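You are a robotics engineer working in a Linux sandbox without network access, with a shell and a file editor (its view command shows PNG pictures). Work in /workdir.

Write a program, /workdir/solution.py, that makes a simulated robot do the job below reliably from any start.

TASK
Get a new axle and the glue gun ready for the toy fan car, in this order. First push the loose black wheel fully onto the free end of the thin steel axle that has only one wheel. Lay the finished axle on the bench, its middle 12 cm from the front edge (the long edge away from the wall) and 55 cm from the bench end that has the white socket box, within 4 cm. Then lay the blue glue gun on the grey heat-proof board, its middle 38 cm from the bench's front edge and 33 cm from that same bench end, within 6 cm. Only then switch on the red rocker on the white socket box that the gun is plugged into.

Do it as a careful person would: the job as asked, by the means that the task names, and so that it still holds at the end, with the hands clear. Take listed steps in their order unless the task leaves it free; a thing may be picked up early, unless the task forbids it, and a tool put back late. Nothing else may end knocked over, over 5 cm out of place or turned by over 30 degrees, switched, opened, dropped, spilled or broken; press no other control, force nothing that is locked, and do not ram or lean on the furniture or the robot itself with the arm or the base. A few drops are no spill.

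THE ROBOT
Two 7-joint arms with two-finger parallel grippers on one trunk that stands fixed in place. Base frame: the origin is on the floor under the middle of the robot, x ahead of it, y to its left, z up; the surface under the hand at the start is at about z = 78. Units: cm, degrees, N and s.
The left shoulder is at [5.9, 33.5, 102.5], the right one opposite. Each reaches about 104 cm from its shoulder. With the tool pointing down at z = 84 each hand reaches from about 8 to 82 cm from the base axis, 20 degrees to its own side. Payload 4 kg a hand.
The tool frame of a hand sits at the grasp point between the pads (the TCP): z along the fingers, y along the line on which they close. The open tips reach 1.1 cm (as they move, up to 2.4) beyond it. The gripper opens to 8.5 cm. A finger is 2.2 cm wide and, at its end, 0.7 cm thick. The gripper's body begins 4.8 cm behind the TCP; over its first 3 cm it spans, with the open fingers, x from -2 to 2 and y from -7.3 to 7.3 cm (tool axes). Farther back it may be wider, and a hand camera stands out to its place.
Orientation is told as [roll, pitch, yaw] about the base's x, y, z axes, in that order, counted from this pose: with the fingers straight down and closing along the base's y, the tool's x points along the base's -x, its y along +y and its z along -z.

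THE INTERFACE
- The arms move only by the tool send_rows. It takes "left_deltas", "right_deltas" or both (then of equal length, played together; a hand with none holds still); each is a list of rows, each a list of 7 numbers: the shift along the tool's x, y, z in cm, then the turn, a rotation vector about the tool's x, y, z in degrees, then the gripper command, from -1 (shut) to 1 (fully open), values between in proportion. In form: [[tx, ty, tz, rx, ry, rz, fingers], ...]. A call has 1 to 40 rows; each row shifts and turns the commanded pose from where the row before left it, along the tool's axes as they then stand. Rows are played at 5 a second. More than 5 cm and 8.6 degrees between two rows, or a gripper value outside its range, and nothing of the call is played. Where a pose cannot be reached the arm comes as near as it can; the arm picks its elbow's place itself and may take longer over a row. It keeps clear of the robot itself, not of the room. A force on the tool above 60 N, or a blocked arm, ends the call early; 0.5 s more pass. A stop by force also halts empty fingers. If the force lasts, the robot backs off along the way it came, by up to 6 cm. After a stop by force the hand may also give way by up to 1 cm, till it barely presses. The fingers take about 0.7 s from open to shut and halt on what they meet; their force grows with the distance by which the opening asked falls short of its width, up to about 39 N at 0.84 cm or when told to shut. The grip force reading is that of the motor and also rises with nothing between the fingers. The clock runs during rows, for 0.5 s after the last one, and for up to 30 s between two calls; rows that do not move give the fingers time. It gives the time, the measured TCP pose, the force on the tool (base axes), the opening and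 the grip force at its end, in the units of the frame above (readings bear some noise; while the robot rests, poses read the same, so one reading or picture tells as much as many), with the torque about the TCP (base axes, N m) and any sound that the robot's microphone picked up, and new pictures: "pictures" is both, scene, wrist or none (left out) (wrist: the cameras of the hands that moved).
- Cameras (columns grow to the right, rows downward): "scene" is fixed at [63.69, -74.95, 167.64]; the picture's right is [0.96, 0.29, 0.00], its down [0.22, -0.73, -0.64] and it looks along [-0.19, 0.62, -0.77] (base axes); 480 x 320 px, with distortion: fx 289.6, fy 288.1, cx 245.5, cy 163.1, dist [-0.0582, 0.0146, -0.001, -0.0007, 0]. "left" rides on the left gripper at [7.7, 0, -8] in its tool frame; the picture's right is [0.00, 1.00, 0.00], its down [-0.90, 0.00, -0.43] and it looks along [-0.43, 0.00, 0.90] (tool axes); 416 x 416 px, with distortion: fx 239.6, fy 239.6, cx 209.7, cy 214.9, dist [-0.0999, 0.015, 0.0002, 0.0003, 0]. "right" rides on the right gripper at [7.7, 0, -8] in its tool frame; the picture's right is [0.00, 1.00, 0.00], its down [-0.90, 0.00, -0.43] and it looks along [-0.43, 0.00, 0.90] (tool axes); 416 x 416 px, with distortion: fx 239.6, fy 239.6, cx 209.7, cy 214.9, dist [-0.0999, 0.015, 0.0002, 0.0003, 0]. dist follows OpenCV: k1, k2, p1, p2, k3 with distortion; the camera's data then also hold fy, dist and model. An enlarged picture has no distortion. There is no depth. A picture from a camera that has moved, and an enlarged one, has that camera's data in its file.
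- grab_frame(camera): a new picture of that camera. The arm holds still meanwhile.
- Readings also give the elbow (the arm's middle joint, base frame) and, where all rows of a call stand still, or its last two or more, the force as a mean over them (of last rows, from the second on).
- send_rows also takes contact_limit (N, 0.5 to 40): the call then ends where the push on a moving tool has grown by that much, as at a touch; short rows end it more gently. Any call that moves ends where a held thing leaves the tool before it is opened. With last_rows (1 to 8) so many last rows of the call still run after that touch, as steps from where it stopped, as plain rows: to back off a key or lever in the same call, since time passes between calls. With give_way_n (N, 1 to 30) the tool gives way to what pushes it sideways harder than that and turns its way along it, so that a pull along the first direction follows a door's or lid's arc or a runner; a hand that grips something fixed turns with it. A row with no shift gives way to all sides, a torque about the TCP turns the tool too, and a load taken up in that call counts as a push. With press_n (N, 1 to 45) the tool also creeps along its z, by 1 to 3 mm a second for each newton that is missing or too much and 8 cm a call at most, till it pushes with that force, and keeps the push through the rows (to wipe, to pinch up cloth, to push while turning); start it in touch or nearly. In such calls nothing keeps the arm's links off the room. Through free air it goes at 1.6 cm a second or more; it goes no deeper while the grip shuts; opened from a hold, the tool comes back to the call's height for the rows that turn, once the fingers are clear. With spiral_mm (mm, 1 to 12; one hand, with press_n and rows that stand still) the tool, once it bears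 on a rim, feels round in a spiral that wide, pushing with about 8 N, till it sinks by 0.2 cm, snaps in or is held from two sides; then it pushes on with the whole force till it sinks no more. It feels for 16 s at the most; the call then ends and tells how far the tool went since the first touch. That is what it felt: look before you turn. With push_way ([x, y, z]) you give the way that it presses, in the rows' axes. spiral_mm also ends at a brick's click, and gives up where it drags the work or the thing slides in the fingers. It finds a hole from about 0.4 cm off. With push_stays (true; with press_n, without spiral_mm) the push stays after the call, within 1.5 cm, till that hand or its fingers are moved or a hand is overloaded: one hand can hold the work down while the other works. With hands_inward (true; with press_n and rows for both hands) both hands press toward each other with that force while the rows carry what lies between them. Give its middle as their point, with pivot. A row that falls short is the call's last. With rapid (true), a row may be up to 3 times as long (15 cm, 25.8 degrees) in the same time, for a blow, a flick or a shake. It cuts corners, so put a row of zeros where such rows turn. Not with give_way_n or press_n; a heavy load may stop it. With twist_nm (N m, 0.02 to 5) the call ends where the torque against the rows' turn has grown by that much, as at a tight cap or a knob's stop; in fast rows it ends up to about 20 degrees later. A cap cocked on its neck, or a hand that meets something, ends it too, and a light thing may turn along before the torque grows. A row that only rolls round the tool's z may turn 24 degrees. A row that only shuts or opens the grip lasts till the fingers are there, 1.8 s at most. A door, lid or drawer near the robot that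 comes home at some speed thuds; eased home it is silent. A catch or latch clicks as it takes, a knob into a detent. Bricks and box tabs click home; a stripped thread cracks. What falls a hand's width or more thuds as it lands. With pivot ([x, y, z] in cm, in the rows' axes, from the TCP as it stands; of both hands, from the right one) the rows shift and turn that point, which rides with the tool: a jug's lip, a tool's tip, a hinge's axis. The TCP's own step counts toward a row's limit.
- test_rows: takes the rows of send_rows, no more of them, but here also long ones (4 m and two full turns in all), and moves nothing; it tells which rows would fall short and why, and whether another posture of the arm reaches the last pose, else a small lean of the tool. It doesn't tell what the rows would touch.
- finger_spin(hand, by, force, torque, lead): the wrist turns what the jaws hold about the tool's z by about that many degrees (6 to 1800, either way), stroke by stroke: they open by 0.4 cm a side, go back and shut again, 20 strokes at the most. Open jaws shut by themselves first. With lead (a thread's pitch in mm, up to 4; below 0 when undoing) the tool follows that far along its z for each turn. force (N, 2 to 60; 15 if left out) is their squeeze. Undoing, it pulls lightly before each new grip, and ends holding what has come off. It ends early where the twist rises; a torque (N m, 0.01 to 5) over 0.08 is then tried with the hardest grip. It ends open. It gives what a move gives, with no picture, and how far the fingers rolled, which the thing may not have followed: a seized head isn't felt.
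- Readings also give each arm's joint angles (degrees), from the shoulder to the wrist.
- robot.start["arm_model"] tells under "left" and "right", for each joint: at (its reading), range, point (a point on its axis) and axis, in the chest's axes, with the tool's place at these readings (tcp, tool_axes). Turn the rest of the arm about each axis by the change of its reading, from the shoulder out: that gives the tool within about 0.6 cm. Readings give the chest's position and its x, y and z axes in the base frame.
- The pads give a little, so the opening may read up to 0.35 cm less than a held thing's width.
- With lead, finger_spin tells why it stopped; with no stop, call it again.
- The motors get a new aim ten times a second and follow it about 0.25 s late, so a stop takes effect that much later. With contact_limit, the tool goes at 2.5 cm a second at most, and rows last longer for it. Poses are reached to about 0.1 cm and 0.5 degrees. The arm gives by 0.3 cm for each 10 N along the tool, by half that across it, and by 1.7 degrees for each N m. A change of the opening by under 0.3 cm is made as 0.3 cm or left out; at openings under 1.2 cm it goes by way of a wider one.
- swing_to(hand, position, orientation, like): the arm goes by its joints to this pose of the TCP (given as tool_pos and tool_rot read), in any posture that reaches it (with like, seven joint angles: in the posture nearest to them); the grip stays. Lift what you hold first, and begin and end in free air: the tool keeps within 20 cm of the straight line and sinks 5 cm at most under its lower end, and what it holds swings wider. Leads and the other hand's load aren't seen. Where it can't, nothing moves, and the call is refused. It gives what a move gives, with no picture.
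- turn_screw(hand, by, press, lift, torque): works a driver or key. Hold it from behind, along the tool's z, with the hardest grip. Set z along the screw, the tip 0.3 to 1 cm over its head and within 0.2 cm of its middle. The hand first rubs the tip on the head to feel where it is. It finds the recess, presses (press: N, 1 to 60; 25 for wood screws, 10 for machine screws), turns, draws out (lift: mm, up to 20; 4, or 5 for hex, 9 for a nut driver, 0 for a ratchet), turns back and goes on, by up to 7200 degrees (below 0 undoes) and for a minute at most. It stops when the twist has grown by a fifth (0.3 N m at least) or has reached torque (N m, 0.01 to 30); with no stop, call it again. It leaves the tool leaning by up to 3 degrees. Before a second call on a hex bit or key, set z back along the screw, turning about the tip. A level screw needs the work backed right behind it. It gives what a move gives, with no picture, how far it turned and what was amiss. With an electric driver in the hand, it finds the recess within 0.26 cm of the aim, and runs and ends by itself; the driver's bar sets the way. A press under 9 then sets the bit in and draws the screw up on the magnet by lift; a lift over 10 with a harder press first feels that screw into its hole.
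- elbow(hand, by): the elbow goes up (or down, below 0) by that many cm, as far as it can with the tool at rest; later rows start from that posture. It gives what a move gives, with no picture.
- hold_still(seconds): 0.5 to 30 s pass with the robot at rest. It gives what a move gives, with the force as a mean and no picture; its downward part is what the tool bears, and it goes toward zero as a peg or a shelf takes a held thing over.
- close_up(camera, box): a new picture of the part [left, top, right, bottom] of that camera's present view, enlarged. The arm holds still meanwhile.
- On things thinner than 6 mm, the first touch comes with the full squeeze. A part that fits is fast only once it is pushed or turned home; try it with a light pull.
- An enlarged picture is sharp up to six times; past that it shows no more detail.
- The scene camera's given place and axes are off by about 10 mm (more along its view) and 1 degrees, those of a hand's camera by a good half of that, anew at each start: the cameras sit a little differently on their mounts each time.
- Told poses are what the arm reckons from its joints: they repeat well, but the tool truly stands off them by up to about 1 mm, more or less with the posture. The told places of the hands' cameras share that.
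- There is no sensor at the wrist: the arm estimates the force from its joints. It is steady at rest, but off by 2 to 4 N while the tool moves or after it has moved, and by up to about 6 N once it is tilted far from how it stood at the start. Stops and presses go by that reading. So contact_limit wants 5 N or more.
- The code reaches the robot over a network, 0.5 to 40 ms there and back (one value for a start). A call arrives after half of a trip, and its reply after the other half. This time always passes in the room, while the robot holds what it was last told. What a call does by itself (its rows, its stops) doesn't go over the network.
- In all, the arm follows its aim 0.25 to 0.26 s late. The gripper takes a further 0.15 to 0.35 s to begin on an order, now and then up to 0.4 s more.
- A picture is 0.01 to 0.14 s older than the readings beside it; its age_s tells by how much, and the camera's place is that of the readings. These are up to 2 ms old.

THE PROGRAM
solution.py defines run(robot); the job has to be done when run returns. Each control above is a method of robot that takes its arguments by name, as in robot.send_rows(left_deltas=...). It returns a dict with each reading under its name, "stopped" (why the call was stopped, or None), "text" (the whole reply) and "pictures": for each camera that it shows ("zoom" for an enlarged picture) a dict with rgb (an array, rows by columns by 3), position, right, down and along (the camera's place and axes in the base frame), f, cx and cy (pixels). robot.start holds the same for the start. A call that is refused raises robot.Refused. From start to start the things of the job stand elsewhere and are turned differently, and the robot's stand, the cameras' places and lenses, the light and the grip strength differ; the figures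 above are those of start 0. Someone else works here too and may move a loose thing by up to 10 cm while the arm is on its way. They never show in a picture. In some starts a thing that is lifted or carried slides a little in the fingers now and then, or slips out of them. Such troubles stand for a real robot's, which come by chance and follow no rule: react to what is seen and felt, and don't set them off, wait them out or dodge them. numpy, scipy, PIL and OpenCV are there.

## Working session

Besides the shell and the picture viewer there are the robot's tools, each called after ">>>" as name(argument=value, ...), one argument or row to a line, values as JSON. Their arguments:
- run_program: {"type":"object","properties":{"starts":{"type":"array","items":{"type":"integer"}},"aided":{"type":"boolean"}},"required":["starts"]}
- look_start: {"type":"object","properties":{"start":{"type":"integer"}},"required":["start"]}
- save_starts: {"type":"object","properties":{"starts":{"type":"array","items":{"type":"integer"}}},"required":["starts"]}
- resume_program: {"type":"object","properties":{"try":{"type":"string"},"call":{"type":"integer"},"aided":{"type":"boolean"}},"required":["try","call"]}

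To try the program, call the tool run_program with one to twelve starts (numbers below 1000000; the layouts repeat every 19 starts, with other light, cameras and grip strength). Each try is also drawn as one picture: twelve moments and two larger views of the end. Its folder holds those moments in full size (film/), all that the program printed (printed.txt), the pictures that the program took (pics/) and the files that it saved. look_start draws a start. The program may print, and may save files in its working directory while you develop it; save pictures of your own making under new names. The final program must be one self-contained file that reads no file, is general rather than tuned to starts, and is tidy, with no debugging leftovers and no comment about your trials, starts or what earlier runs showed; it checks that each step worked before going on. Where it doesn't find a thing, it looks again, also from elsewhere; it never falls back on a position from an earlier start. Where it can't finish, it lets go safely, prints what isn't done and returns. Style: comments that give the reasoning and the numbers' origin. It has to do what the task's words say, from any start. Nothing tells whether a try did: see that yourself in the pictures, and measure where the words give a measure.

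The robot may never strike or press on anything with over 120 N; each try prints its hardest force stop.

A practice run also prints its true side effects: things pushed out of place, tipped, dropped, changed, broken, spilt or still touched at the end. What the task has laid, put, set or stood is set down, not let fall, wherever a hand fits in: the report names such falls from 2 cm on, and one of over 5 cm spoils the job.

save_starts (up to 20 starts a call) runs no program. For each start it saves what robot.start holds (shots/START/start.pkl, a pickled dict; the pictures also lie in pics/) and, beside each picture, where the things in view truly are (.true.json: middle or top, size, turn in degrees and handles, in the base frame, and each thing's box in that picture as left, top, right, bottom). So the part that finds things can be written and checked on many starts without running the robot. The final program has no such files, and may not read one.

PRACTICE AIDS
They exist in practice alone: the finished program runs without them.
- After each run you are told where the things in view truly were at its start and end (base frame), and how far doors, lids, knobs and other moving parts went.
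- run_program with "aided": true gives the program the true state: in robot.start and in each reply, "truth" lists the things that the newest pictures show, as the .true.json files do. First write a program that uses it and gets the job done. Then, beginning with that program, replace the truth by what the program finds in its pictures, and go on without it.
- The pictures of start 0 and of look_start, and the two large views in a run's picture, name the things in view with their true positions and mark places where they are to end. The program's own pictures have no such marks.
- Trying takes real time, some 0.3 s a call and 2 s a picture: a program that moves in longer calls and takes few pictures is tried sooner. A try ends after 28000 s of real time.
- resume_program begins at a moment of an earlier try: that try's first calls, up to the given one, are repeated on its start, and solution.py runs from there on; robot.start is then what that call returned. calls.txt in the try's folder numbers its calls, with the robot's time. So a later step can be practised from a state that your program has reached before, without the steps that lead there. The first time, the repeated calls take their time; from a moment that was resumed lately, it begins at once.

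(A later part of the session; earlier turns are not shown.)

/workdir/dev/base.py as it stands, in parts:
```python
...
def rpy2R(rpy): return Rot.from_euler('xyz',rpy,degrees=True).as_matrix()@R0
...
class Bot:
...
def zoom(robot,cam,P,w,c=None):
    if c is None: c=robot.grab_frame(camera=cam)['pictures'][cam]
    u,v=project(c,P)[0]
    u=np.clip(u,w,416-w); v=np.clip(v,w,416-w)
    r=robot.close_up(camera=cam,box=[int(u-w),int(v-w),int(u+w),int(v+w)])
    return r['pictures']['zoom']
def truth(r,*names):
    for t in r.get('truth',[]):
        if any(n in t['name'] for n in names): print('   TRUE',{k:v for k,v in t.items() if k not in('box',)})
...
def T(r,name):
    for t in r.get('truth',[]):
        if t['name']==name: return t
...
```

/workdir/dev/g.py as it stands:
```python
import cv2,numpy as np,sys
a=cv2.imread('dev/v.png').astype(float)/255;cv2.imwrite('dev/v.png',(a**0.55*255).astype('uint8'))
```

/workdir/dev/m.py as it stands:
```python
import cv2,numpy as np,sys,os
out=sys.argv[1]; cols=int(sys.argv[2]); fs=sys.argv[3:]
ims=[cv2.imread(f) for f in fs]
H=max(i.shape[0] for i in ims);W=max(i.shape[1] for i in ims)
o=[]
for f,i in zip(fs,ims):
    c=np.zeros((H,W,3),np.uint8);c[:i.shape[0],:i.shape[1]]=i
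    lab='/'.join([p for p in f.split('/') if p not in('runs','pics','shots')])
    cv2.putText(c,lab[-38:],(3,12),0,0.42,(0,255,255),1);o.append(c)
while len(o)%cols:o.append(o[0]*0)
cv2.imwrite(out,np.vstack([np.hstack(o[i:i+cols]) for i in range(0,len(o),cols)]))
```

>>> resume_program(
  try="004_start0",
  call=30,
  aided=true,
)

```text
start 0: the program ran to its end; ended at 98 s after 59 calls; force stops 0; side effects: wheel set/wheel is still touched; wheel set is still touched; picture: runs/007_start0/film.png
truly, at the start (base frame, cm): big wheel set middle [34.8, 5.0, 79.8], turned -90.0 degrees; bench front strip top [34.0, -35.0, 78.0], turned -90.0 degrees; hot glue gun middle [75.0, -30.2, 79.3], turned -39.0 degrees; grey heat-proof board top [59.0, 7.0, 78.0], turned -90.0 degrees; red socket switch middle [64.4, 25.0, 81.3], turned to -11.0 degrees (shut -11.0, open 11.0); lolly stick offcut middle [52.5, 18.0, 78.1], turned -40.0 degrees; offcut tin middle [53.5, 31.0, 79.4], turned -84.0 degrees; lolly stick offcut middle [54.5, 29.5, 78.2], turned -120.0 degrees; big pull-off wheel middle [29.0, -7.0, 78.5], turned -90.0 degrees; lolly stick offcut middle [52.2, 33.0, 78.2], turned -70.0 degrees; lolly stick offcut middle [55.0, 32.5, 78.2], turned -85.0 degrees; glue gun plug middle [72.0, 24.3, 82.4], turned 0.0 degrees
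truly, at the end (base frame, cm): big wheel set middle [38.1, -3.8, 85.3], turned 0.0 degrees; bench front strip top [34.0, -35.0, 78.0], turned -90.0 degrees; hot glue gun middle [75.0, -30.2, 79.3], turned -39.0 degrees; grey heat-proof board top [59.0, 7.0, 78.0], turned -90.0 degrees; red socket switch middle [64.4, 25.0, 81.3], turned to -11.0 degrees (shut -11.0, open 11.0); big pull-off wheel middle [38.0, -0.5, 87.4], turned -140.0 degrees; lolly stick offcut middle [52.5, 18.0, 78.1], turned -40.0 degrees; wired rocker switch middle [57.7, -28.2, 78.7], turned -151.0 degrees; battery clip middle [55.3, -35.1, 80.6], turned -139.0 degrees; front car wheels middle [55.4, -36.3, 79.4], turned to -0.1 degrees (shut 0.0, open 360.0); offcut tin middle [53.5, 31.0, 79.4], turned -84.0 degrees; loaded glue stick middle [65.5, -30.0, 79.4], slid to 0.0 (shut 0.0, open 7.4); fan car middle [57.4, -38.3, 82.0], turned -139.0 degrees; rear car wheels middle [58.4, -38.9, 79.8], turned to -0.1 degrees (shut 0.0, open 360.0); glue stick middle [77.2, -4.7, 78.6], turned 0.0 degrees; glue stick middle [77.5, -3.2, 78.6], turned 0.0 degrees
truly, parts that move: red socket switch turns from -11 (shut) to 11 (open) degrees: -11 at the start, -11 to -11 on the way, -11 at the end; front car wheels turns from 0 (shut) to 360 (open) degrees: -0.1 at the start, -0.1 to -0.1 on the way, -0.1 at the end; loaded glue stick slides from 0 (shut) to 74 (open) mm: 0 at the start, 0 to 0 on the way, 0 at the end; rear car wheels turns from 0 (shut) to 360 (open) degrees: -0.1 at the start, -0.1 to -0.1 on the way, -0.1 at the end
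.465] [-2.2 -0.5 -2.8]
    [-0.026  0.231  2.5  ] [-1.6 -0.2 -7.6]
    [0.01  0.217 2.503] [ -1.3  -0.2 -11.4]
   back [0.007 0.202 3.046] [-2.   0.7  1.1]
3 near [0.027 0.3   2.626] [-2.8  0.1 -0.3]
    [-1.000e-03  2.560e-01  2.516e+00] [-1.5 -0.6 -4.7]
    [-0.026  0.244  2.533] [-2.1 -0.9 -8.7]
    [-0.019  0.272  2.548] [ -2.2  -0.6 -13.1]
   back [-0.09   0.28   3.039] [-2.9 -0.   2.2]
4 near [-0.07   0.325  2.643] [-2.2 -0.4  1.6]
    [-0.021  0.301  2.515] [-1.6  0.4 -1.2]
    [-0.026  0.287  2.518] [-1.8  0.2 -5.2]
    [-0.044  0.31   2.487] [ -1.2   0.8 -10.8]
   back [-0.07   0.299  3.028] [-1.9 -0.6  2.3]
5 near [-0.037  0.339  2.641] [-1.6 -1.   0. ]
    [0.005 0.35  2.521] [-2.2 -0.4 -2.9]
    [0.005 0.368 2.526] [-2.   0.4 -7. ]
    [0.009 0.374 2.519] [ -1.7   0.8 -12.1]
   back [-0.084  0.358  2.996] [-2.  -0.1  1.7]
6 near [-0.05   0.377  2.656] [-2.3 -0.2 -0.2]
    [-0.025  0.431  2.521] [-2.1  0.6 -4.5]
    [-0.013  0.418  2.524] [-2.3  0.3 -8.7]
    [-0.031  0.4    2.55 ] [ -1.2   0.7 -12.7]
   back [-0.01   0.406  3.103] [-1.4 -0.6  1. ]
    [-0.06   0.424  2.676] [-2.4 -0.5  1. ] None
 88.8 [37.98, 2.19, 89.51] [-55.0, 0.0, 0.0] [2.4, -1.1, -0.1] 3.61 | [38.04, -5.69, 84.94] [0.0, -35.0, 90.0] [1.5, 0.1, 0.0] 3.56 None
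    [-0.048  0.39   2.51 ] [-2.  -0.4 -2.9] None
 90.6 [37.98, 1.95, 89.32] [-54.9, 0.1, 0.1] [2.0, 2.2, 2.0] 3.61 | [38.03, -5.81, 84.87] [0.1, -35.0, 90.0] [-0.2, -2.9, -3.2] 3.56 None
    [-0.037  0.427  2.494] [-1.5  0.1 -7. ] None
 92.3 [38.03, 1.78, 89.16] [-54.9, 0.1, 0.1] [1.5, 5.8, 3.9] 3.61 | [38.05, -5.96, 84.72] [0.2, -34.7, 89.8] [-1.0, -7.3, -3.3] 3.56 None
    [-0.044  0.415  2.512] [ -0.8   0.8 -11.7] None
 94.1 [38.07, 1.59, 88.99] [-54.9, 0.1, 0.2] [0.8, 10.0, 6.1] 3.61 | [38.08, -6.18, 84.57] [0.2, -34.5, 89.6] [0.1, -9.3, -5.4] 3.56 None
    [-0.016  0.418  2.509] [ -0.7   0.5 -16.2] None
 95.8 [38.09, 1.42, 88.83] [-54.9, 0.0, 0.3] [0.6, 13.6, 8.9] 3.61 | [38.07, -6.36, 84.44] [0.3, -34.2, 89.5] [0.8, -14.7, -8.6] 3.56 None
    [-0.038  0.396  2.507] [ -0.2   0.5 -20.4] None
 97.5 [38.13, 1.23, 88.67] [-54.9, 0.1, 0.3] [0.1, 17.0, 11.3] 3.61 | [38.11, -6.57, 84.32] [0.4, -34.0, 89.3] [0.9, -17.1, -10.6] 3.56 None
   TRUE {'name': 'big wheel set', 'centre': [38.1, -3.8, 85.3], 'size': [3.6, 3.6, 6.9], 'yaw': 0.0, 'tilt': 57, 'foot_top_z': [81.9, 88.7]}
   TRUE {'name': 'big pull-off wheel', 'centre': [38.0, -0.5, 87.4], 'size': [3.6, 3.6, 1.0], 'yaw': -140.0, 'tilt': 55, 'foot_top_z': [85.1, 89.8]}
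```

```bash
cd /workdir; cat runs/007_start0/printed.txt | cut -c1-300; python3 dev/m.py dev/v.png 4 $(ls runs/007_start0/pics/*zoom.png | tail -n 15);  python3 dev/g.py
```

```text
0 near [-0.027  0.109  2.666] [-2.   0.1 -0.1]
    [0.007 0.102 2.485] [-2.3 -0.5 -3. ]
    [0.026 0.105 2.5  ] [-2.   0.  -7.2]
    [-0.01   0.121  2.485] [ -0.9   0.5 -11.7]
   back [-0.063  0.157  3.039] [-1.2  0.8  1.7]
1 near [-0.03   0.166  2.679] [-1.1 -0.2 -0.1]
    [0.004 0.165 2.489] [-1.7 -0.6 -3.1]
    [0.032 0.165 2.49 ] [-2.  -0.1 -7.7]
    [-0.01   0.159  2.499] [ -1.4   0.5 -12.8]
   back [-0.05   0.151  3.083] [-1.7 -0.4  1.2]
2 near [-0.043  0.235  2.666] [-1.7 -0.6  0.3]
    [0.005 0.218 2.465] [-2.2 -0.5 -2.8]
    [-0.026  0.231  2.5  ] [-1.6 -0.2 -7.6]
    [0.01  0.217 2.503] [ -1.3  -0.2 -11.4]
   back [0.007 0.202 3.046] [-2.   0.7  1.1]
3 near [0.027 0.3   2.626] [-2.8  0.1 -0.3]
    [-1.000e-03  2.560e-01  2.516e+00] [-1.5 -0.6 -4.7]
    [-0.026  0.244  2.533] [-2.1 -0.9 -8.7]
    [-0.019  0.272  2.548] [ -2.2  -0.6 -13.1]
   back [-0.09   0.28   3.039] [-2.9 -0.   2.2]
4 near [-0.07   0.325  2.643] [-2.2 -0.4  1.6]
    [-0.021  0.301  2.515] [-1.6  0.4 -1.2]
    [-0.026  0.287  2.518] [-1.8  0.2 -5.2]
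    [-0.044  0.31   2.487] [ -1.2   0.8 -10.8]
   back [-0.07   0.299  3.028] [-1.9 -0.6  2.3]
5 near [-0.037  0.339  2.641] [-1.6 -1.   0. ]
    [0.005 0.35  2.521] [-2.2 -0.4 -2.9]
    [0.005 0.368 2.526] [-2.   0.4 -7. ]
    [0.009 0.374 2.519] [ -1.7   0.8 -12.1]
   back [-0.084  0.358  2.996] [-2.  -0.1  1.7]
6 near [-0.05   0.377  2.656] [-2.3 -0.2 -0.2]
    [-0.025  0.431  2.521] [-2.1  0.6 -4.5]
    [-0.013  0.418  2.524] [-2.3  0.3 -8.7]
    [-0.031  0.4    2.55 ] [ -1.2   0.7 -12.7]
   back [-0.01   0.406  3.103] [-1.4 -0.6  1. ]
    [-0.06   0.424  2.676] [-2.4 -0.5  1. ] None
 88.8 [37.98, 2.19, 89.51] [-55.0, 0.0, 0.0] [2.4, -1.1, -0.1] 3.61 | [38.04, -5.69, 84.94] [0.0, -35.0, 90.0] [1.5, 0.1, 0.0] 3.56 None
    [-0.048  0.39   2.51 ] [-2.  -0.4 -2.9] None
 90.6 [37.98, 1.95, 89.32] [-54.9, 0.1, 0.1] [2.0, 2.2, 2.0] 3.61 | [38.03, -5.81, 84.87] [0.1, -35.0, 90.0] [-0.2, -2.9, -3.2] 3.56 None
    [-0.037  0.427  2.494] [-1.5  0.1 -7. ] None
 92.3 [38.03, 1.78, 89.16] [-54.9, 0.1, 0.1] [1.5, 5.8, 3.9] 3.61 | [38.05, -5.96, 84.72] [0.2, -34.7, 89.8] [-1.0, -7.3, -3.3] 3.56 None
    [-0.044  0.415  2.512] [ -0.8   0.8 -11.7] None
 94.1 [38.07, 1.59, 88.99] [-54.9, 0.1, 0.2] [0.8, 10.0, 6.1] 3.61 | [38.08, -6.18, 84.57] [0.2, -34.5, 89.6] [0.1, -9.3, -5.4] 3.56 None
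    [-0.016  0.418  2.509] [ -0.7   0.5 -16.2] None
 95.8 [38.09, 1.42, 88.83] [-54.9, 0.0, 0.3] [0.6, 13.6, 8.9] 3.61 | [38.07, -6.36, 84.44] [0.3, -34.2, 89.5] [0.8, -14.7, -8.6] 3.56 None
    [-0.038  0.396  2.507] [ -0.2   0.5 -20.4] None
 97.5 [38.13, 1.23, 88.67] [-54.9, 0.1, 0.3] [0.1, 17.0, 11.3] 3.61 | [38.11, -6.57, 84.32] [0.4, -34.0, 89.3] [0.9, -17.1, -10.6] 3.56 None
   TRUE {'name': 'big wheel set', 'centre': [38.1, -3.8, 85.3], 'size': [3.6, 3.6, 6.9], 'yaw': 0.0, 'tilt': 57, 'foot_top_z': [81.9, 88.7]}
   TRUE {'name': 'big pull-off wheel', 'centre': [38.0, -0.5, 87.4], 'size': [3.6, 3.6, 1.0], 'yaw': -140.0, 'tilt': 55, 'foot_top_z': [85.1, 89.8]}
```

```bash
cd /workdir; python3 - <<'E'
import cv2,glob,numpy as np,json
fs=sorted(glob.glob('runs/007_start0/pics/*zoom.png'))[-15:-1]
o=[]
for f in fs:
    im=cv2.imread(f); im=((im/255.)**0.5*255).astype('uint8')
    o.append(cv2.resize(im[130:330,110:310],None,fx=1.2,fy=1.2))
cv2.imwrite('dev/v.png',np.vstack([np.hstack(o[0::2]),np.hstack(o[1::2])]))
print(open(fs[0].replace('png','json')).read())
E
```

```text
{"position": [38.08, -16.59, 86.99], "right": [-1.0, -0.0001, -0.0002], "down": [-0.0002, 0.4908, 0.8712], "along": [0.0001, 0.8712, -0.4908], "f": 1779.4, "cx": 198.1, "cy": -898.9, "age_s": 0.047}
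```

View /workdir/dev/v.png

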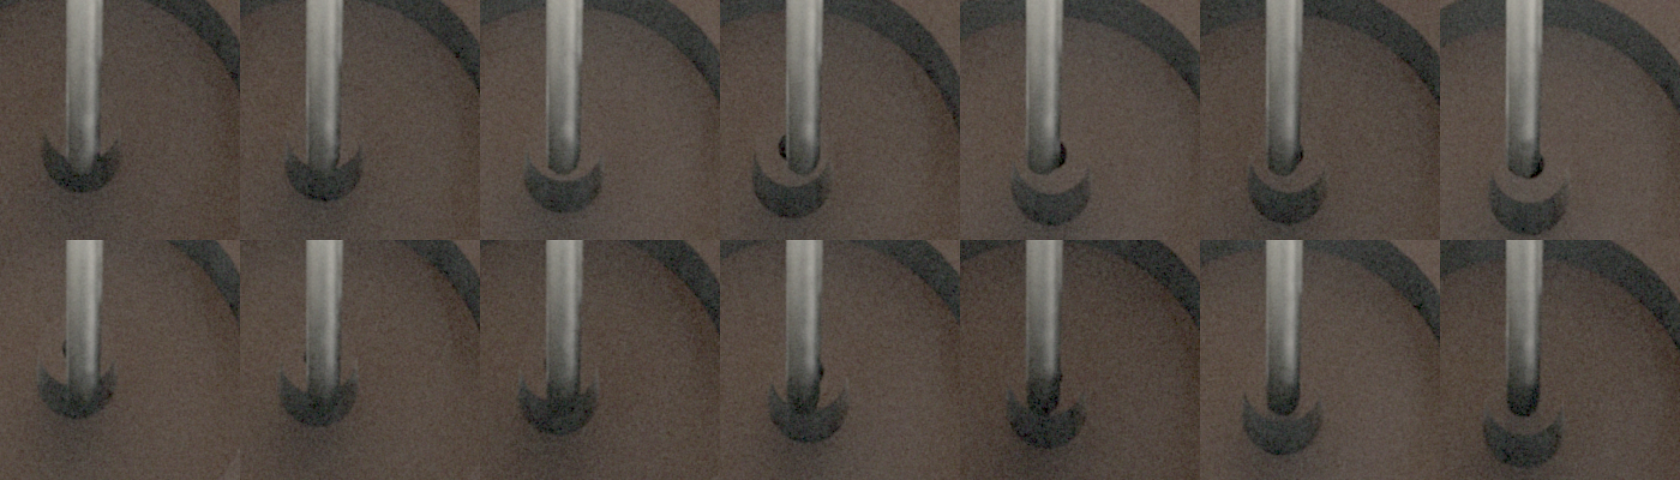

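```bash
cd /workdir; tail -3 runs/007_start0/calls.txt; cat >> dev/base.py <<'E'
def rel(r):
    pl=np.array(r['left_tool_pos']);Rl=rpy2R(r['left_tool_rot']);pr=np.array(r['right_tool_pos']);Rr=rpy2R(r['right_tool_rot'])
    t=pr+Rr@[-6.4,0,1.2]
    return np.round(Rl.T@(t-pl),2), np.round(Rl.T@np.array(r['left_force']),1)
Z=[0,0,0,0,0,0,-1]
E
cat dev/base.py > solution.py; cat >> solution.py <<'E'
def run(robot):
    b=Bot(robot); b.grip={'left':-1,'right':-1}
    tip=np.array([38,-0.6,87.1])
    zoom(robot,'right',tip,25)
    for i in range(10):
        r=robot.send_rows(left_deltas=[[0,0,.1,0,0,0,-1]]*2+[Z]*2); print('   ',*rel(r),r['stopped'])
    zoom(robot,'right',tip+[0,-.6,-.4],35)
    truth(robot.grab_frame(camera='left'),'big')
E
```

```text
87 97.6 s grab_frame
88 97.6 s close_up
89 97.7 s grab_frame
```

>>> resume_program(
  try="007_start0",
  call=89,
  aided=true,
)

```text
start 0: the program ran to its end; ended at 111 s after 15 calls; force stops 0; side effects: wheel set/wheel is still touched; wheel set is still touched; picture: runs/008_start0/film.png
truly, at the start (base frame, cm): big wheel set middle [34.8, 5.0, 79.8], turned -90.0 degrees; bench front strip top [34.0, -35.0, 78.0], turned -90.0 degrees; hot glue gun middle [75.0, -30.2, 79.3], turned -39.0 degrees; grey heat-proof board top [59.0, 7.0, 78.0], turned -90.0 degrees; red socket switch middle [64.4, 25.0, 81.3], turned to -11.0 degrees (shut -11.0, open 11.0); lolly stick offcut middle [52.5, 18.0, 78.1], turned -40.0 degrees; offcut tin middle [53.5, 31.0, 79.4], turned -84.0 degrees; lolly stick offcut middle [54.5, 29.5, 78.2], turned -120.0 degrees; big pull-off wheel middle [29.0, -7.0, 78.5], turned -90.0 degrees; lolly stick offcut middle [52.2, 33.0, 78.2], turned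 -70.0 degrees; lolly stick offcut middle [55.0, 32.5, 78.2], turned -85.0 degrees; glue gun plug middle [72.0, 24.3, 82.4], turned 0.0 degrees
truly, at the end (base frame, cm): big wheel set middle [38.1, -5.4, 84.2], turned 0.0 degrees; bench front strip top [34.0, -35.0, 78.0], turned -90.0 degrees; hot glue gun middle [75.0, -30.2, 79.3], turned -39.0 degrees; grey heat-proof board top [59.0, 7.0, 78.0], turned -90.0 degrees; red socket switch middle [64.4, 25.0, 81.3], turned to -11.0 degrees (shut -11.0, open 11.0); big pull-off wheel middle [38.2, -2.0, 86.2], turned -135.0 degrees; lolly stick offcut middle [52.5, 18.0, 78.1], turned -40.0 degrees; wired rocker switch middle [57.7, -28.2, 78.7], turned -151.0 degrees; battery clip middle [55.3, -35.1, 80.6], turned -139.0 degrees; front car wheels middle [55.4, -36.3, 79.4], turned to -0.1 degrees (shut 0.0, open 360.0); loaded glue stick middle [65.5, -30.0, 79.4], slid to 0.0 (shut 0.0, open 7.4); offcut tin middle [53.5, 31.0, 79.4], turned -84.0 degrees; fan car middle [57.4, -38.3, 82.0], turned -139.0 degrees; rear car wheels middle [58.4, -38.9, 79.8], turned to -0.1 degrees (shut 0.0, open 360.0); glue stick middle [77.2, -4.7, 78.6], turned 0.0 degrees; pink car propeller middle [61.0, -40.9, 83.1], turned to -0.0 degrees (shut 0.0, open 360.0)
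truly, parts that move: red socket switch turns from -11 (shut) to 11 (open) degrees: -11 at the start, -11 to -11 on the way, -11 at the end; front car wheels turns from 0 (shut) to 360 (open) degrees: -0.1 at the start, -0.1 to -0.1 on the way, -0.1 at the end; loaded glue stick slides from 0 (shut) to 74 (open) mm: 0 at the start, 0 to 0 on the way, 0 at the end; rear car wheels turns from 0 (shut) to 360 (open) degrees: -0.1 at the start, -0.1 to -0.1 on the way, -0.1 at the end; pink car propeller turns from 0 (shut) to 360 (open) degrees: -0 at the start, -0 to -0 on the way, -0 at the end
    [-0.04  0.44  2.5 ] [ -1.6   0.6 -21.7] None
    [-0.02  0.45  2.52] [ -1.1   0.1 -22.2] None
    [-0.03  0.41  2.52] [ -1.5   1.9 -22.3] None
    [-0.02  0.46  2.51] [ -1.6   2.3 -21.9] None
    [-0.04  0.44  2.51] [ -1.1   2.2 -21.9] None
    [-0.03  0.43  2.54] [ -0.9   2.4 -22.8] None
    [-0.05  0.46  2.51] [ -1.2   2.1 -22. ] None
    [-0.04  0.45  2.54] [ -2.    3.  -21.9] None
    [-0.04  0.45  2.54] [ -2.    3.4 -21.7] None
    [-0.03  0.48  2.55] [ -1.5   2.7 -23.1] None
   TRUE {'name': 'big wheel set', 'centre': [38.1, -5.4, 84.2], 'size': [3.6, 3.6, 6.9], 'yaw': 0.0, 'tilt': 60, 'foot_top_z': [80.9, 87.5]}
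   TRUE {'name': 'big pull-off wheel', 'centre': [38.2, -2.0, 86.2], 'size': [3.6, 3.6, 1.0], 'yaw': -135.0, 'tilt': 55, 'foot_top_z': [83.9, 88.5]}
```

```bash
cd /workdir; python3 dev/m.py dev/v.png 3 $(ls runs/008_start0/pics/*zoom.png | tail -n 2) runs/003_start0/pics/020_zoom.png;  python3 dev/g.py; cat runs/003_start0/pics/020_zoom.json
```

```text
{"position": [37.29, 16.09, 104.91], "right": [0.0011, -0.0002, -1.0], "down": [0.9037, 0.4282, 0.001], "along": [0.4282, -0.9037, 0.0007], "f": 3137.3, "cx": 216.9, "cy": 548.4, "age_s": 0.031}
```

View /workdir/dev/v.png

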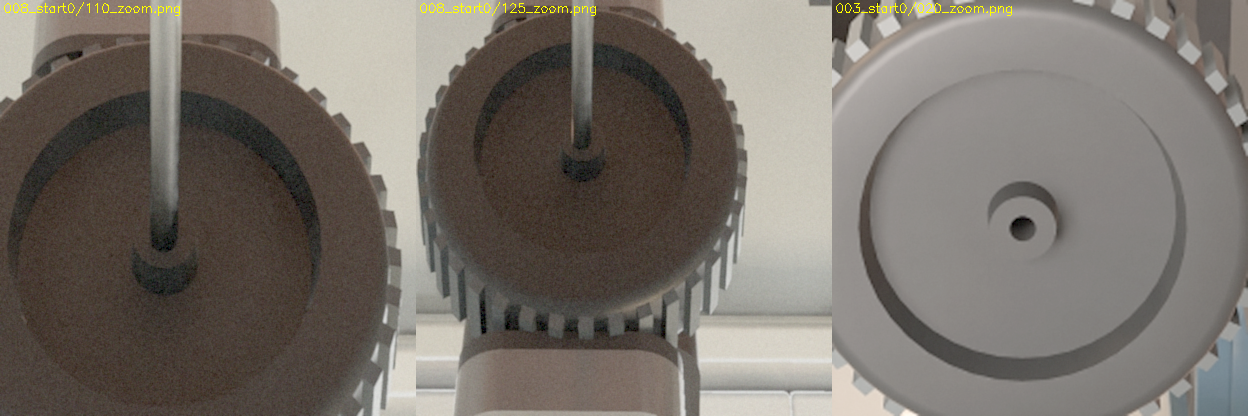

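```bash
cd /workdir; cat dev/base.py > solution.py; cat >> solution.py <<'E'
def run(robot):
    r=robot.start
    print(r['right_joint angles'],r['left_joint angles'])
    for i in range(3):
        r=robot.send_rows(left_deltas=[[0,0,.1,0,0,0,-1]]*4+[Z]*2); print('   ',*rel(r),r['right_joint angles'],r['right_force'],r['right_torque'])
    for i in range(3):
        r=robot.send_rows(right_deltas=[[-.1,0,0,0,0,0,-1]]*4+[Z]*2); print(' R ',*rel(r),r['right_joint angles'],r['right_force'],r['right_torque'],r['stopped'])
    r=robot.hold_still(seconds=3); print(' R ',*rel(r),r['right_joint angles'],r['right_force'],r['right_torque'],r['stopped'])
    for i in range(12):
        r=robot.send_rows(left_deltas=[[0,0,-.1,0,0,0,-1]]*5+[Z]*2); print('   ',*rel(r),r['right_joint angles'],r['right_force'],r['right_torque'])
E
```

```text
(no output)
```

>>> resume_program(
  try="007_start0",
  call=89,
  aided=true,
)

```text
start 0: the program ran to its end; ended at 136 s after 19 calls; force stops 0; side effects: wheel set/wheel is still touched; wheel set is still touched; picture: runs/009_start0/film.png
truly, at the start (base frame, cm): big wheel set middle [34.8, 5.0, 79.8], turned -90.0 degrees; bench front strip top [34.0, -35.0, 78.0], turned -90.0 degrees; hot glue gun middle [75.0, -30.2, 79.3], turned -39.0 degrees; grey heat-proof board top [59.0, 7.0, 78.0], turned -90.0 degrees; red socket switch middle [64.4, 25.0, 81.3], turned to -11.0 degrees (shut -11.0, open 11.0); lolly stick offcut middle [52.5, 18.0, 78.1], turned -40.0 degrees; offcut tin middle [53.5, 31.0, 79.4], turned -84.0 degrees; lolly stick offcut middle [54.5, 29.5, 78.2], turned -120.0 degrees; big pull-off wheel middle [29.0, -7.0, 78.5], turned -90.0 degrees; lolly stick offcut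 middle [52.2, 33.0, 78.2], turned -70.0 degrees; lolly stick offcut middle [55.0, 32.5, 78.2], turned -85.0 degrees; glue gun plug middle [72.0, 24.3, 82.4], turned 0.0 degrees
truly, at the end (base frame, cm): big wheel set middle [38.1, -4.7, 84.7], turned 0.0 degrees; bench front strip top [34.0, -35.0, 78.0], turned -90.0 degrees; hot glue gun middle [75.0, -30.2, 79.3], turned -39.0 degrees; grey heat-proof board top [59.0, 7.0, 78.0], turned -90.0 degrees; red socket switch middle [64.4, 25.0, 81.3], turned to -11.0 degrees (shut -11.0, open 11.0); big pull-off wheel middle [38.1, 3.6, 90.2], turned -135.0 degrees; lolly stick offcut middle [52.5, 18.0, 78.1], turned -40.0 degrees; wired rocker switch middle [57.7, -28.2, 78.7], turned -151.0 degrees; offcut tin middle [53.5, 31.0, 79.4], turned -84.0 degrees; battery clip middle [55.3, -35.1, 80.6], turned -139.0 degrees; front car wheels middle [55.4, -36.3, 79.4], turned to -0.1 degrees (shut 0.0, open 360.0); loaded glue stick middle [65.5, -30.0, 79.4], slid to 0.0 (shut 0.0, open 7.4); fan car middle [57.4, -38.3, 82.0], turned -139.0 degrees; rear car wheels middle [58.4, -38.9, 79.8], turned to -0.1 degrees (shut 0.0, open 360.0); glue stick middle [77.2, -4.7, 78.6], turned 0.0 degrees; glue gun plug middle [72.0, 24.3, 82.4], turned 0.0 degrees
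truly, parts that move: red socket switch turns from -11 (shut) to 11 (open) degrees: -11 at the start, -11 to -11 on the way, -11 at the end; front car wheels turns from 0 (shut) to 360 (open) degrees: -0.1 at the start, -0.1 to -0.1 on the way, -0.1 at the end; loaded glue stick slides from 0 (shut) to 74 (open) mm: 0 at the start, 0 to 0 on the way, 0 at the end; rear car wheels turns from 0 (shut) to 360 (open) degrees: -0.1 at the start, -0.1 to -0.1 on the way, -0.1 at the end
    0.9 -21.3] [-31.3, 74.3, -89.5, 125.3, 79.6, 47.3, 175.5] [0.0, -17.9, -10.9] [-0.02, 0.09, -0.1]
    [-0.03  0.44  2.55] [ -2.    1.8 -21.7] [-31.4, 74.3, -89.5, 125.4, 79.6, 47.9, 175.6] [0.2, -17.8, -9.8] [-0.07, 0.14, -0.01]
    [-0.02  0.44  2.56] [ -1.6   3.  -22.4] [-31.4, 74.3, -89.5, 125.4, 79.5, 48.6, 175.6] [1.1, -19.3, -9.2] [-0.01, 0.27, 0.04]
 R  [-0.02  0.45  2.55] [ -1.4   3.6 -22.6] [-31.0, 74.0, -89.7, 125.2, 79.4, 49.2, 175.3] [0.5, -19.9, -9.0] [0.04, 0.15, -0.05] None
 R  [-0.02  0.49  2.52] [ -1.5   4.2 -22.4] [-30.5, 73.7, -89.9, 124.9, 79.1, 50.0, 175.0] [0.1, -19.6, -9.6] [0.01, 0.14, -0.11] None
 R  [-0.04  0.52  2.52] [-2.4 -0.1 -1.9] [-30.1, 73.5, -90.0, 124.7, 78.9, 50.6, 174.8] [0.1, -1.1, -2.0] [0.1, 0.16, -0.04] stopped in row 6 (right hand): the arm was blocked; the commanded pose is now the measured one
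 R  [-0.02  0.55  2.53] [-2.5 -0.4 -0.4] [-30.0, 73.4, -90.0, 124.7, 78.9, 50.6, 174.7] [-0.9, 0.5, -0.9] [-0.01, 0.03, -0.09] None
    [-0.05  0.53  3.04] [-1.9  0.2  0. ] [-30.0, 73.4, -90.0, 124.7, 78.9, 50.6, 174.7] [-0.8, 0.7, -0.9] [-0.02, 0.05, -0.08]
    [-0.07  0.61  3.48] [-1.1  0.9  0.3] [-30.0, 73.4, -90.0, 124.7, 78.9, 50.6, 174.7] [-0.9, 0.7, -0.9] [-0.01, 0.03, -0.09]
    [-0.07  0.51  3.99] [-1.3  0.9  1. ] [-30.0, 73.4, -90.0, 124.7, 78.9, 50.6, 174.7] [-0.9, 0.6, -0.9] [-0.02, 0.04, -0.09]
    [-0.1   0.49  4.48] [-1.  -0.2  1.7] [-30.0, 73.4, -90.0, 124.7, 78.9, 50.6, 174.7] [-0.9, 0.6, -1.0] [-0.01, 0.03, -0.1]
    [-0.05  0.58  4.99] [-1.1 -1.1  1.6] [-30.0, 73.4, -90.0, 124.7, 78.9, 50.6, 174.7] [-0.9, 0.7, -1.0] [-0.01, 0.03, -0.1]
    [-0.07  0.55  5.48] [-2.  -0.3  1.9] [-30.0, 73.4, -90.0, 124.7, 78.9, 50.6, 174.7] [-0.8, 0.7, -1.0] [-0.01, 0.05, -0.09]
    [-0.02  0.55  5.95] [-1.7 -0.1  1.7] [-30.0, 73.4, -90.0, 124.7, 78.9, 50.6, 174.7] [-0.9, 0.7, -1.0] [-0.01, 0.02, -0.1]
    [-0.08  0.57  6.54] [-2.1  0.4  1.4] [-30.0, 73.4, -90.0, 124.7, 78.9, 50.6, 174.7] [-0.8, 0.8, -1.1] [-0.01, 0.04, -0.09]
    [-0.05  0.54  7.04] [-2.2  0.   1.1] [-30.0, 73.4, -90.0, 124.7, 78.9, 50.6, 174.7] [-0.9, 0.7, -1.1] [-0.01, 0.04, -0.1]
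    [-0.02  0.58  7.49] [-1.7  0.6  1.2] [-30.0, 73.4, -90.0, 124.7, 78.9, 50.6, 174.7] [-0.9, 0.6, -1.1] [0.02, 0.04, -0.09]
    [-0.05  0.57  8.01] [-3.4 -0.1  1.5] [-30.0, 73.4, -90.0, 124.7, 78.9, 50.6, 174.7] [-0.8, 0.6, -1.1] [0.01, 0.04, -0.09]
    [-0.03  0.55  8.5 ] [-2.6 -0.8  1.9] [-30.0, 73.4, -90.0, 124.7, 78.9, 50.6, 174.7] [-0.9, 0.7, -1.1] [0.0, 0.03, -0.1]
```

```bash
cd /workdir; cat runs/009_start0/printed.txt | cut -c1-300
```

```text
[-31.2, 74.3, -89.5, 125.3, 79.6, 46.7, 175.4] [-31.8, 61.4, -68.4, 127.8, 23.4, 3.2, 145.7]
    [-0.02  0.46  2.49] [ -1.    0.9 -21.3] [-31.3, 74.3, -89.5, 125.3, 79.6, 47.3, 175.5] [0.0, -17.9, -10.9] [-0.02, 0.09, -0.1]
    [-0.03  0.44  2.55] [ -2.    1.8 -21.7] [-31.4, 74.3, -89.5, 125.4, 79.6, 47.9, 175.6] [0.2, -17.8, -9.8] [-0.07, 0.14, -0.01]
    [-0.02  0.44  2.56] [ -1.6   3.  -22.4] [-31.4, 74.3, -89.5, 125.4, 79.5, 48.6, 175.6] [1.1, -19.3, -9.2] [-0.01, 0.27, 0.04]
 R  [-0.02  0.45  2.55] [ -1.4   3.6 -22.6] [-31.0, 74.0, -89.7, 125.2, 79.4, 49.2, 175.3] [0.5, -19.9, -9.0] [0.04, 0.15, -0.05] None
 R  [-0.02  0.49  2.52] [ -1.5   4.2 -22.4] [-30.5, 73.7, -89.9, 124.9, 79.1, 50.0, 175.0] [0.1, -19.6, -9.6] [0.01, 0.14, -0.11] None
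 R  [-0.04  0.52  2.52] [-2.4 -0.1 -1.9] [-30.1, 73.5, -90.0, 124.7, 78.9, 50.6, 174.8] [0.1, -1.1, -2.0] [0.1, 0.16, -0.04] stopped in row 6 (right hand): the arm was blocked; the commanded pose is now the measured one
 R  [-0.02  0.55  2.53] [-2.5 -0.4 -0.4] [-30.0, 73.4, -90.0, 124.7, 78.9, 50.6, 174.7] [-0.9, 0.5, -0.9] [-0.01, 0.03, -0.09] None
    [-0.05  0.53  3.04] [-1.9  0.2  0. ] [-30.0, 73.4, -90.0, 124.7, 78.9, 50.6, 174.7] [-0.8, 0.7, -0.9] [-0.02, 0.05, -0.08]
    [-0.07  0.61  3.48] [-1.1  0.9  0.3] [-30.0, 73.4, -90.0, 124.7, 78.9, 50.6, 174.7] [-0.9, 0.7, -0.9] [-0.01, 0.03, -0.09]
    [-0.07  0.51  3.99] [-1.3  0.9  1. ] [-30.0, 73.4, -90.0, 124.7, 78.9, 50.6, 174.7] [-0.9, 0.6, -0.9] [-0.02, 0.04, -0.09]
    [-0.1   0.49  4.48] [-1.  -0.2  1.7] [-30.0, 73.4, -90.0, 124.7, 78.9, 50.6, 174.7] [-0.9, 0.6, -1.0] [-0.01, 0.03, -0.1]
    [-0.05  0.58  4.99] [-1.1 -1.1  1.6] [-30.0, 73.4, -90.0, 124.7, 78.9, 50.6, 174.7] [-0.9, 0.7, -1.0] [-0.01, 0.03, -0.1]
    [-0.07  0.55  5.48] [-2.  -0.3  1.9] [-30.0, 73.4, -90.0, 124.7, 78.9, 50.6, 174.7] [-0.8, 0.7, -1.0] [-0.01, 0.05, -0.09]
    [-0.02  0.55  5.95] [-1.7 -0.1  1.7] [-30.0, 73.4, -90.0, 124.7, 78.9, 50.6, 174.7] [-0.9, 0.7, -1.0] [-0.01, 0.02, -0.1]
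    [-0.08  0.57  6.54] [-2.1  0.4  1.4] [-30.0, 73.4, -90.0, 124.7, 78.9, 50.6, 174.7] [-0.8, 0.8, -1.1] [-0.01, 0.04, -0.09]
    [-0.05  0.54  7.04] [-2.2  0.   1.1] [-30.0, 73.4, -90.0, 124.7, 78.9, 50.6, 174.7] [-0.9, 0.7, -1.1] [-0.01, 0.04, -0.1]
    [-0.02  0.58  7.49] [-1.7  0.6  1.2] [-30.0, 73.4, -90.0, 124.7, 78.9, 50.6, 174.7] [-0.9, 0.6, -1.1] [0.02, 0.04, -0.09]
    [-0.05  0.57  8.01] [-3.4 -0.1  1.5] [-30.0, 73.4, -90.0, 124.7, 78.9, 50.6, 174.7] [-0.8, 0.6, -1.1] [0.01, 0.04, -0.09]
    [-0.03  0.55  8.5 ] [-2.6 -0.8  1.9] [-30.0, 73.4, -90.0, 124.7, 78.9, 50.6, 174.7] [-0.9, 0.7, -1.1] [0.0, 0.03, -0.1]
```

```bash
cd /workdir; cat dev/base.py > solution.py; cat >> solution.py <<'E'
def run(robot):
    tip=np.array([38,0.2,87.7])
    r=robot.send_rows(left_deltas=[[0,0,-.4,0,0,0,-1]]*6+[Z]); print('   back',*rel(r))
    c=robot.grab_frame(camera='right')['pictures']['right']
    for k in range(6):
        r=robot.send_rows(left_deltas=[[0,-0.03,0,0,0,0,-1]]+[[0,0,.1,0,0,0,-1]]*8+[Z]); print(k,'touch',*rel(r))
        zoom(robot,'right',tip,25,c)
        r=robot.send_rows(left_deltas=[[0,0,.2,0,0,0,-1]]*7+[Z]*3); print('   push',*rel(r))
        if rel(r)[0][2]<2.35: break
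        r=robot.send_rows(left_deltas=[[0,0,-.44,0,0,0,-1]]*5+[Z]); print('   back',*rel(r))
    else:
        r=robot.send_rows(left_deltas=[[0,0.1,0,0,0,0,-1]]+[[0,0,.1,0,0,0,-1]]*8+[Z]); print(k,'touch',*rel(r))
        prev=np.zeros(2)
        for j in range(8):
            rows=[]
            for i in range(24):
                t=j*24+i+1; q=0.3*t/192*np.array([np.cos(t*np.pi/6),np.sin(t*np.pi/6)])
                rows.append([*(q-prev),0,0,0,0,-1]); prev=q
            r=robot.send_rows(left_deltas=rows); print('  scrape',*rel(r))
            zoom(robot,'right',tip,25,c)
    for i in range(5):
        r=robot.send_rows(left_deltas=[[0,0,.1,0,0,0,-1]]*4+[Z]*2); print('   ',*rel(r),r['stopped'])
    zoom(robot,'right',tip,35)
E
```

```text
(no output)
```

>>> resume_program(
  try="007_start0",
  call=89,
  aided=true,
)

```text
start 0: the program ran to its end; ended at 195 s after 50 calls; force stops 0; side effects: wheel set/wheel is still touched; wheel set is still touched; picture: runs/010_start0/film.png
truly, at the start (base frame, cm): big wheel set middle [34.8, 5.0, 79.8], turned -90.0 degrees; bench front strip top [34.0, -35.0, 78.0], turned -90.0 degrees; hot glue gun middle [75.0, -30.2, 79.3], turned -39.0 degrees; grey heat-proof board top [59.0, 7.0, 78.0], turned -90.0 degrees; red socket switch middle [64.4, 25.0, 81.3], turned to -11.0 degrees (shut -11.0, open 11.0); lolly stick offcut middle [52.5, 18.0, 78.1], turned -40.0 degrees; offcut tin middle [53.5, 31.0, 79.4], turned -84.0 degrees; lolly stick offcut middle [54.5, 29.5, 78.2], turned -120.0 degrees; big pull-off wheel middle [29.0, -7.0, 78.5], turned -90.0 degrees; lolly stick offcut middle [52.2, 33.0, 78.2], turned -70.0 degrees; lolly stick offcut middle [55.0, 32.5,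 78.2], turned -85.0 degrees; glue gun plug middle [72.0, 24.3, 82.4], turned 0.0 degrees
truly, at the end (base frame, cm): big wheel set middle [37.9, -3.8, 85.4], turned 0.0 degrees; bench front strip top [34.0, -35.0, 78.0], turned -90.0 degrees; hot glue gun middle [75.0, -30.2, 79.3], turned -39.0 degrees; grey heat-proof board top [59.0, 7.0, 78.0], turned -90.0 degrees; red socket switch middle [64.4, 25.0, 81.3], turned to -11.0 degrees (shut -11.0, open 11.0); big pull-off wheel middle [37.9, -0.9, 87.3], turned -136.0 degrees; lolly stick offcut middle [52.5, 18.0, 78.1], turned -40.0 degrees; wired rocker switch middle [57.7, -28.2, 78.7], turned -151.0 degrees; battery clip middle [55.3, -35.1, 80.6], turned -139.0 degrees; front car wheels middle [55.4, -36.3, 79.4], turned to -0.1 degrees (shut 0.0, open 360.0); offcut tin middle [53.5, 31.0, 79.4], turned -84.0 degrees; loaded glue stick middle [65.5, -30.0, 79.4], slid to 0.0 (shut 0.0, open 7.4); fan car middle [57.4, -38.3, 82.0], turned -139.0 degrees; rear car wheels middle [58.4, -38.9, 79.8], turned to -0.1 degrees (shut 0.0, open 360.0); glue stick middle [77.2, -4.7, 78.6], turned 0.0 degrees; glue stick middle [77.5, -3.2, 78.6], turned 0.0 degrees
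truly, parts that move: red socket switch turns from -11 (shut) to 11 (open) degrees: -11 at the start, -11 to -11 on the way, -11 at the end; front car wheels turns from 0 (shut) to 360 (open) degrees: -0.1 at the start, -0.1 to -0.1 on the way, -0.1 at the end; loaded glue stick slides from 0 (shut) to 74 (open) mm: 0 at the start, 0 to 0 on the way, 0 at the end; rear car wheels turns from 0 (shut) to 360 (open) degrees: -0.1 at the start, -0.1 to -0.1 on the way, -0.1 at the end
   back [-0.03  0.42  3.01] [-1.4 -1.   1.5]
0 touch [-0.07  0.47  2.51] [-1.7  0.2 -3.9]
   push [-0.07  0.43  2.51] [ -0.9   1.  -18.8]
   back [-0.03  0.49  3.08] [-1.9 -0.4  0.8]
1 touch [-0.    0.47  2.49] [-4.  -1.3 -3.9]
   push [0.01 0.48 2.5 ] [ -1.5  -0.6 -19.4]
   back [-0.01  0.48  3.05] [-1.9  0.2  1. ]
2 touch [0.   0.52 2.49] [-1.7  1.3 -2.9]
   push [0.   0.53 2.51] [ -1.3   0.8 -17.8]
   back [-0.02  0.5   3.06] [-1.6 -0.2  1.1]
3 touch [0.01 0.54 2.49] [-2.  -1.  -2.5]
   push [-0.01  0.56  2.51] [ -1.9  -0.3 -18.3]
   back [-0.05  0.62  3.04] [-2.9 -1.1  1.9]
4 touch [-0.05  0.56  2.49] [-1.5 -1.4 -3.4]
   push [-0.04  0.55  2.5 ] [ -0.7   0.9 -19.5]
   back [-0.06  0.6   3.01] [-1.7  0.7  1.5]
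5 touch [-0.02  0.59  2.51] [-1.1 -0.3 -2.7]
   push [-0.04  0.6   2.54] [ -0.9   0.3 -18.4]
   back [-0.05  0.65  3.02] [-1.6  1.2  2.2]
5 touch [-0.03  0.52  2.48] [-0.9  0.1 -2.9]
  scrape [-0.03  0.53  2.49] [-2.5  1.  -2.5]
  scrape [-0.04  0.53  2.49] [-2.9  0.5 -2.7]
  scrape [-0.02  0.51  2.47] [-3.2 -0.4 -2.1]
  scrape [-0.02  0.4   2.23] [-3.9  2.4  2. ]
  scrape [-0.02  0.41  2.26] [-3.4  0.8  0.9]
  scrape [-0.01  0.44  2.25] [-2.7  0.9  1.1]
  scrape [-0.01  0.51  2.27] [-3.4  1.1  0.8]
  scrape [0.01 0.52 2.25] [-5.3  0.2  0.4]
    [-0.05  0.51  2.12] [-4.6  1.  -3. ] None
    [-0.04  0.53  2.12] [-3.6  0.4 -8.2] None
    [-0.04  0.55  2.11] [ -4.9   0.4 -12. ] None
    [-0.05  0.57  2.11] [ -5.2   0.7 -15.2] None
    [-0.02  0.56  2.01] [ -5.   -0.4 -18.5] None
```

```bash
cd /workdir; cat runs/010_start0/printed.txt | cut -c1-300 | head -12;  python3 - <<'E'
import cv2,glob,numpy as np,json
fs=sorted(glob.glob('runs/010_start0/pics/*zoom.png'))[-15:-1]
o=[]
for f in fs:
    im=cv2.imread(f); im=((im/255.)**0.5*255).astype('uint8')
    o.append(cv2.resize(im[170:320,135:285],None,fx=1.6,fy=1.6))
while len(o)<14:o.append(o[0]*0)
cv2.imwrite('dev/v.png',np.vstack([np.hstack(o[:7]),np.hstack(o[7:])]))
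E
```

```text
   back [-0.03  0.42  3.01] [-1.4 -1.   1.5]
0 touch [-0.07  0.47  2.51] [-1.7  0.2 -3.9]
   push [-0.07  0.43  2.51] [ -0.9   1.  -18.8]
   back [-0.03  0.49  3.08] [-1.9 -0.4  0.8]
1 touch [-0.    0.47  2.49] [-4.  -1.3 -3.9]
   push [0.01 0.48 2.5 ] [ -1.5  -0.6 -19.4]
   back [-0.01  0.48  3.05] [-1.9  0.2  1. ]
2 touch [0.   0.52 2.49] [-1.7  1.3 -2.9]
   push [0.   0.53 2.51] [ -1.3   0.8 -17.8]
   back [-0.02  0.5   3.06] [-1.6 -0.2  1.1]
3 touch [0.01 0.54 2.49] [-2.  -1.  -2.5]
   push [-0.01  0.56  2.51] [ -1.9  -0.3 -18.3]
```

View /workdir/dev/v.png

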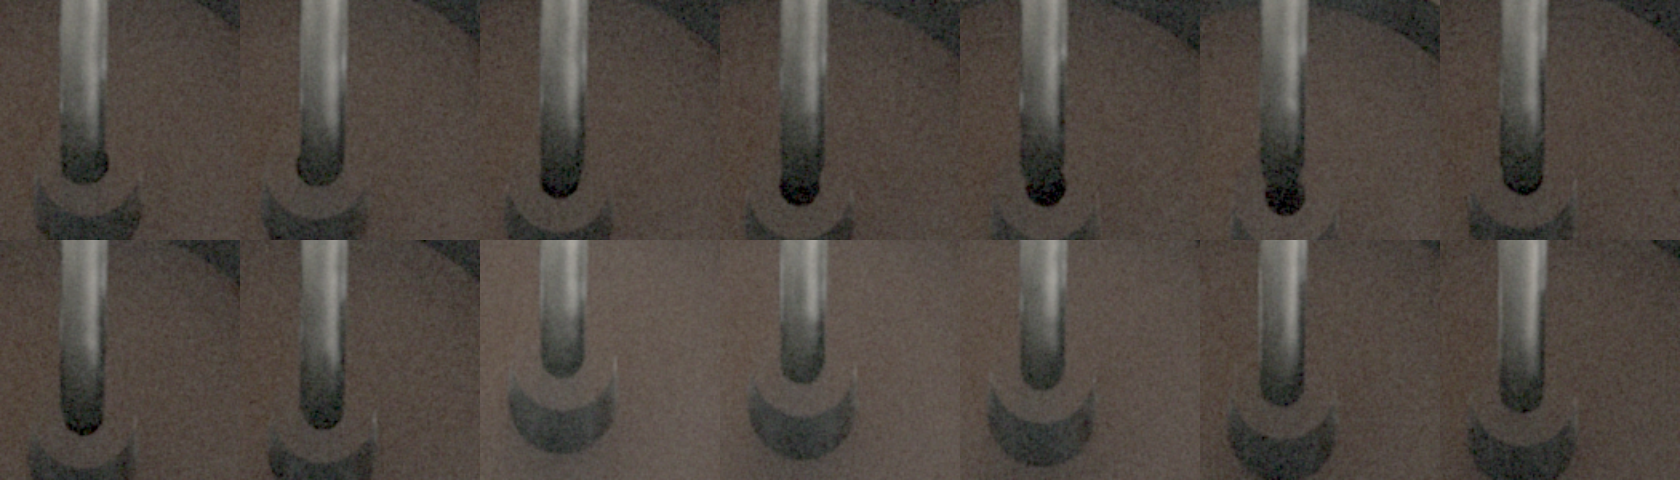

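```bash
cd /workdir; tail -1 runs/010_start0/calls.txt; cat dev/base.py > solution.py; cat >> solution.py <<'E'
def run(robot):
    tip=np.array([38,-.6,87.2])
    for i in range(14):
        r=robot.send_rows(left_deltas=[[0,0,.1,0,0,0,-1]]*1+[Z]*2); print('   ',*rel(r),r['stopped'],[l for l in r['text'].split('\n') if not l.startswith(('left','right','chest','time'))])
    zoom(robot,'right',tip,35)
    truth(robot.grab_frame(camera='left'),'big')
    for i in range(9):
        r=robot.send_rows(left_deltas=[[0,0,-.1,0,0,0,-1]]*4+[Z]*2); print('   ',*rel(r),r['stopped'])
    truth(robot.grab_frame(camera='left'),'big')
E
```

```text
139 195.4 s close_up
```

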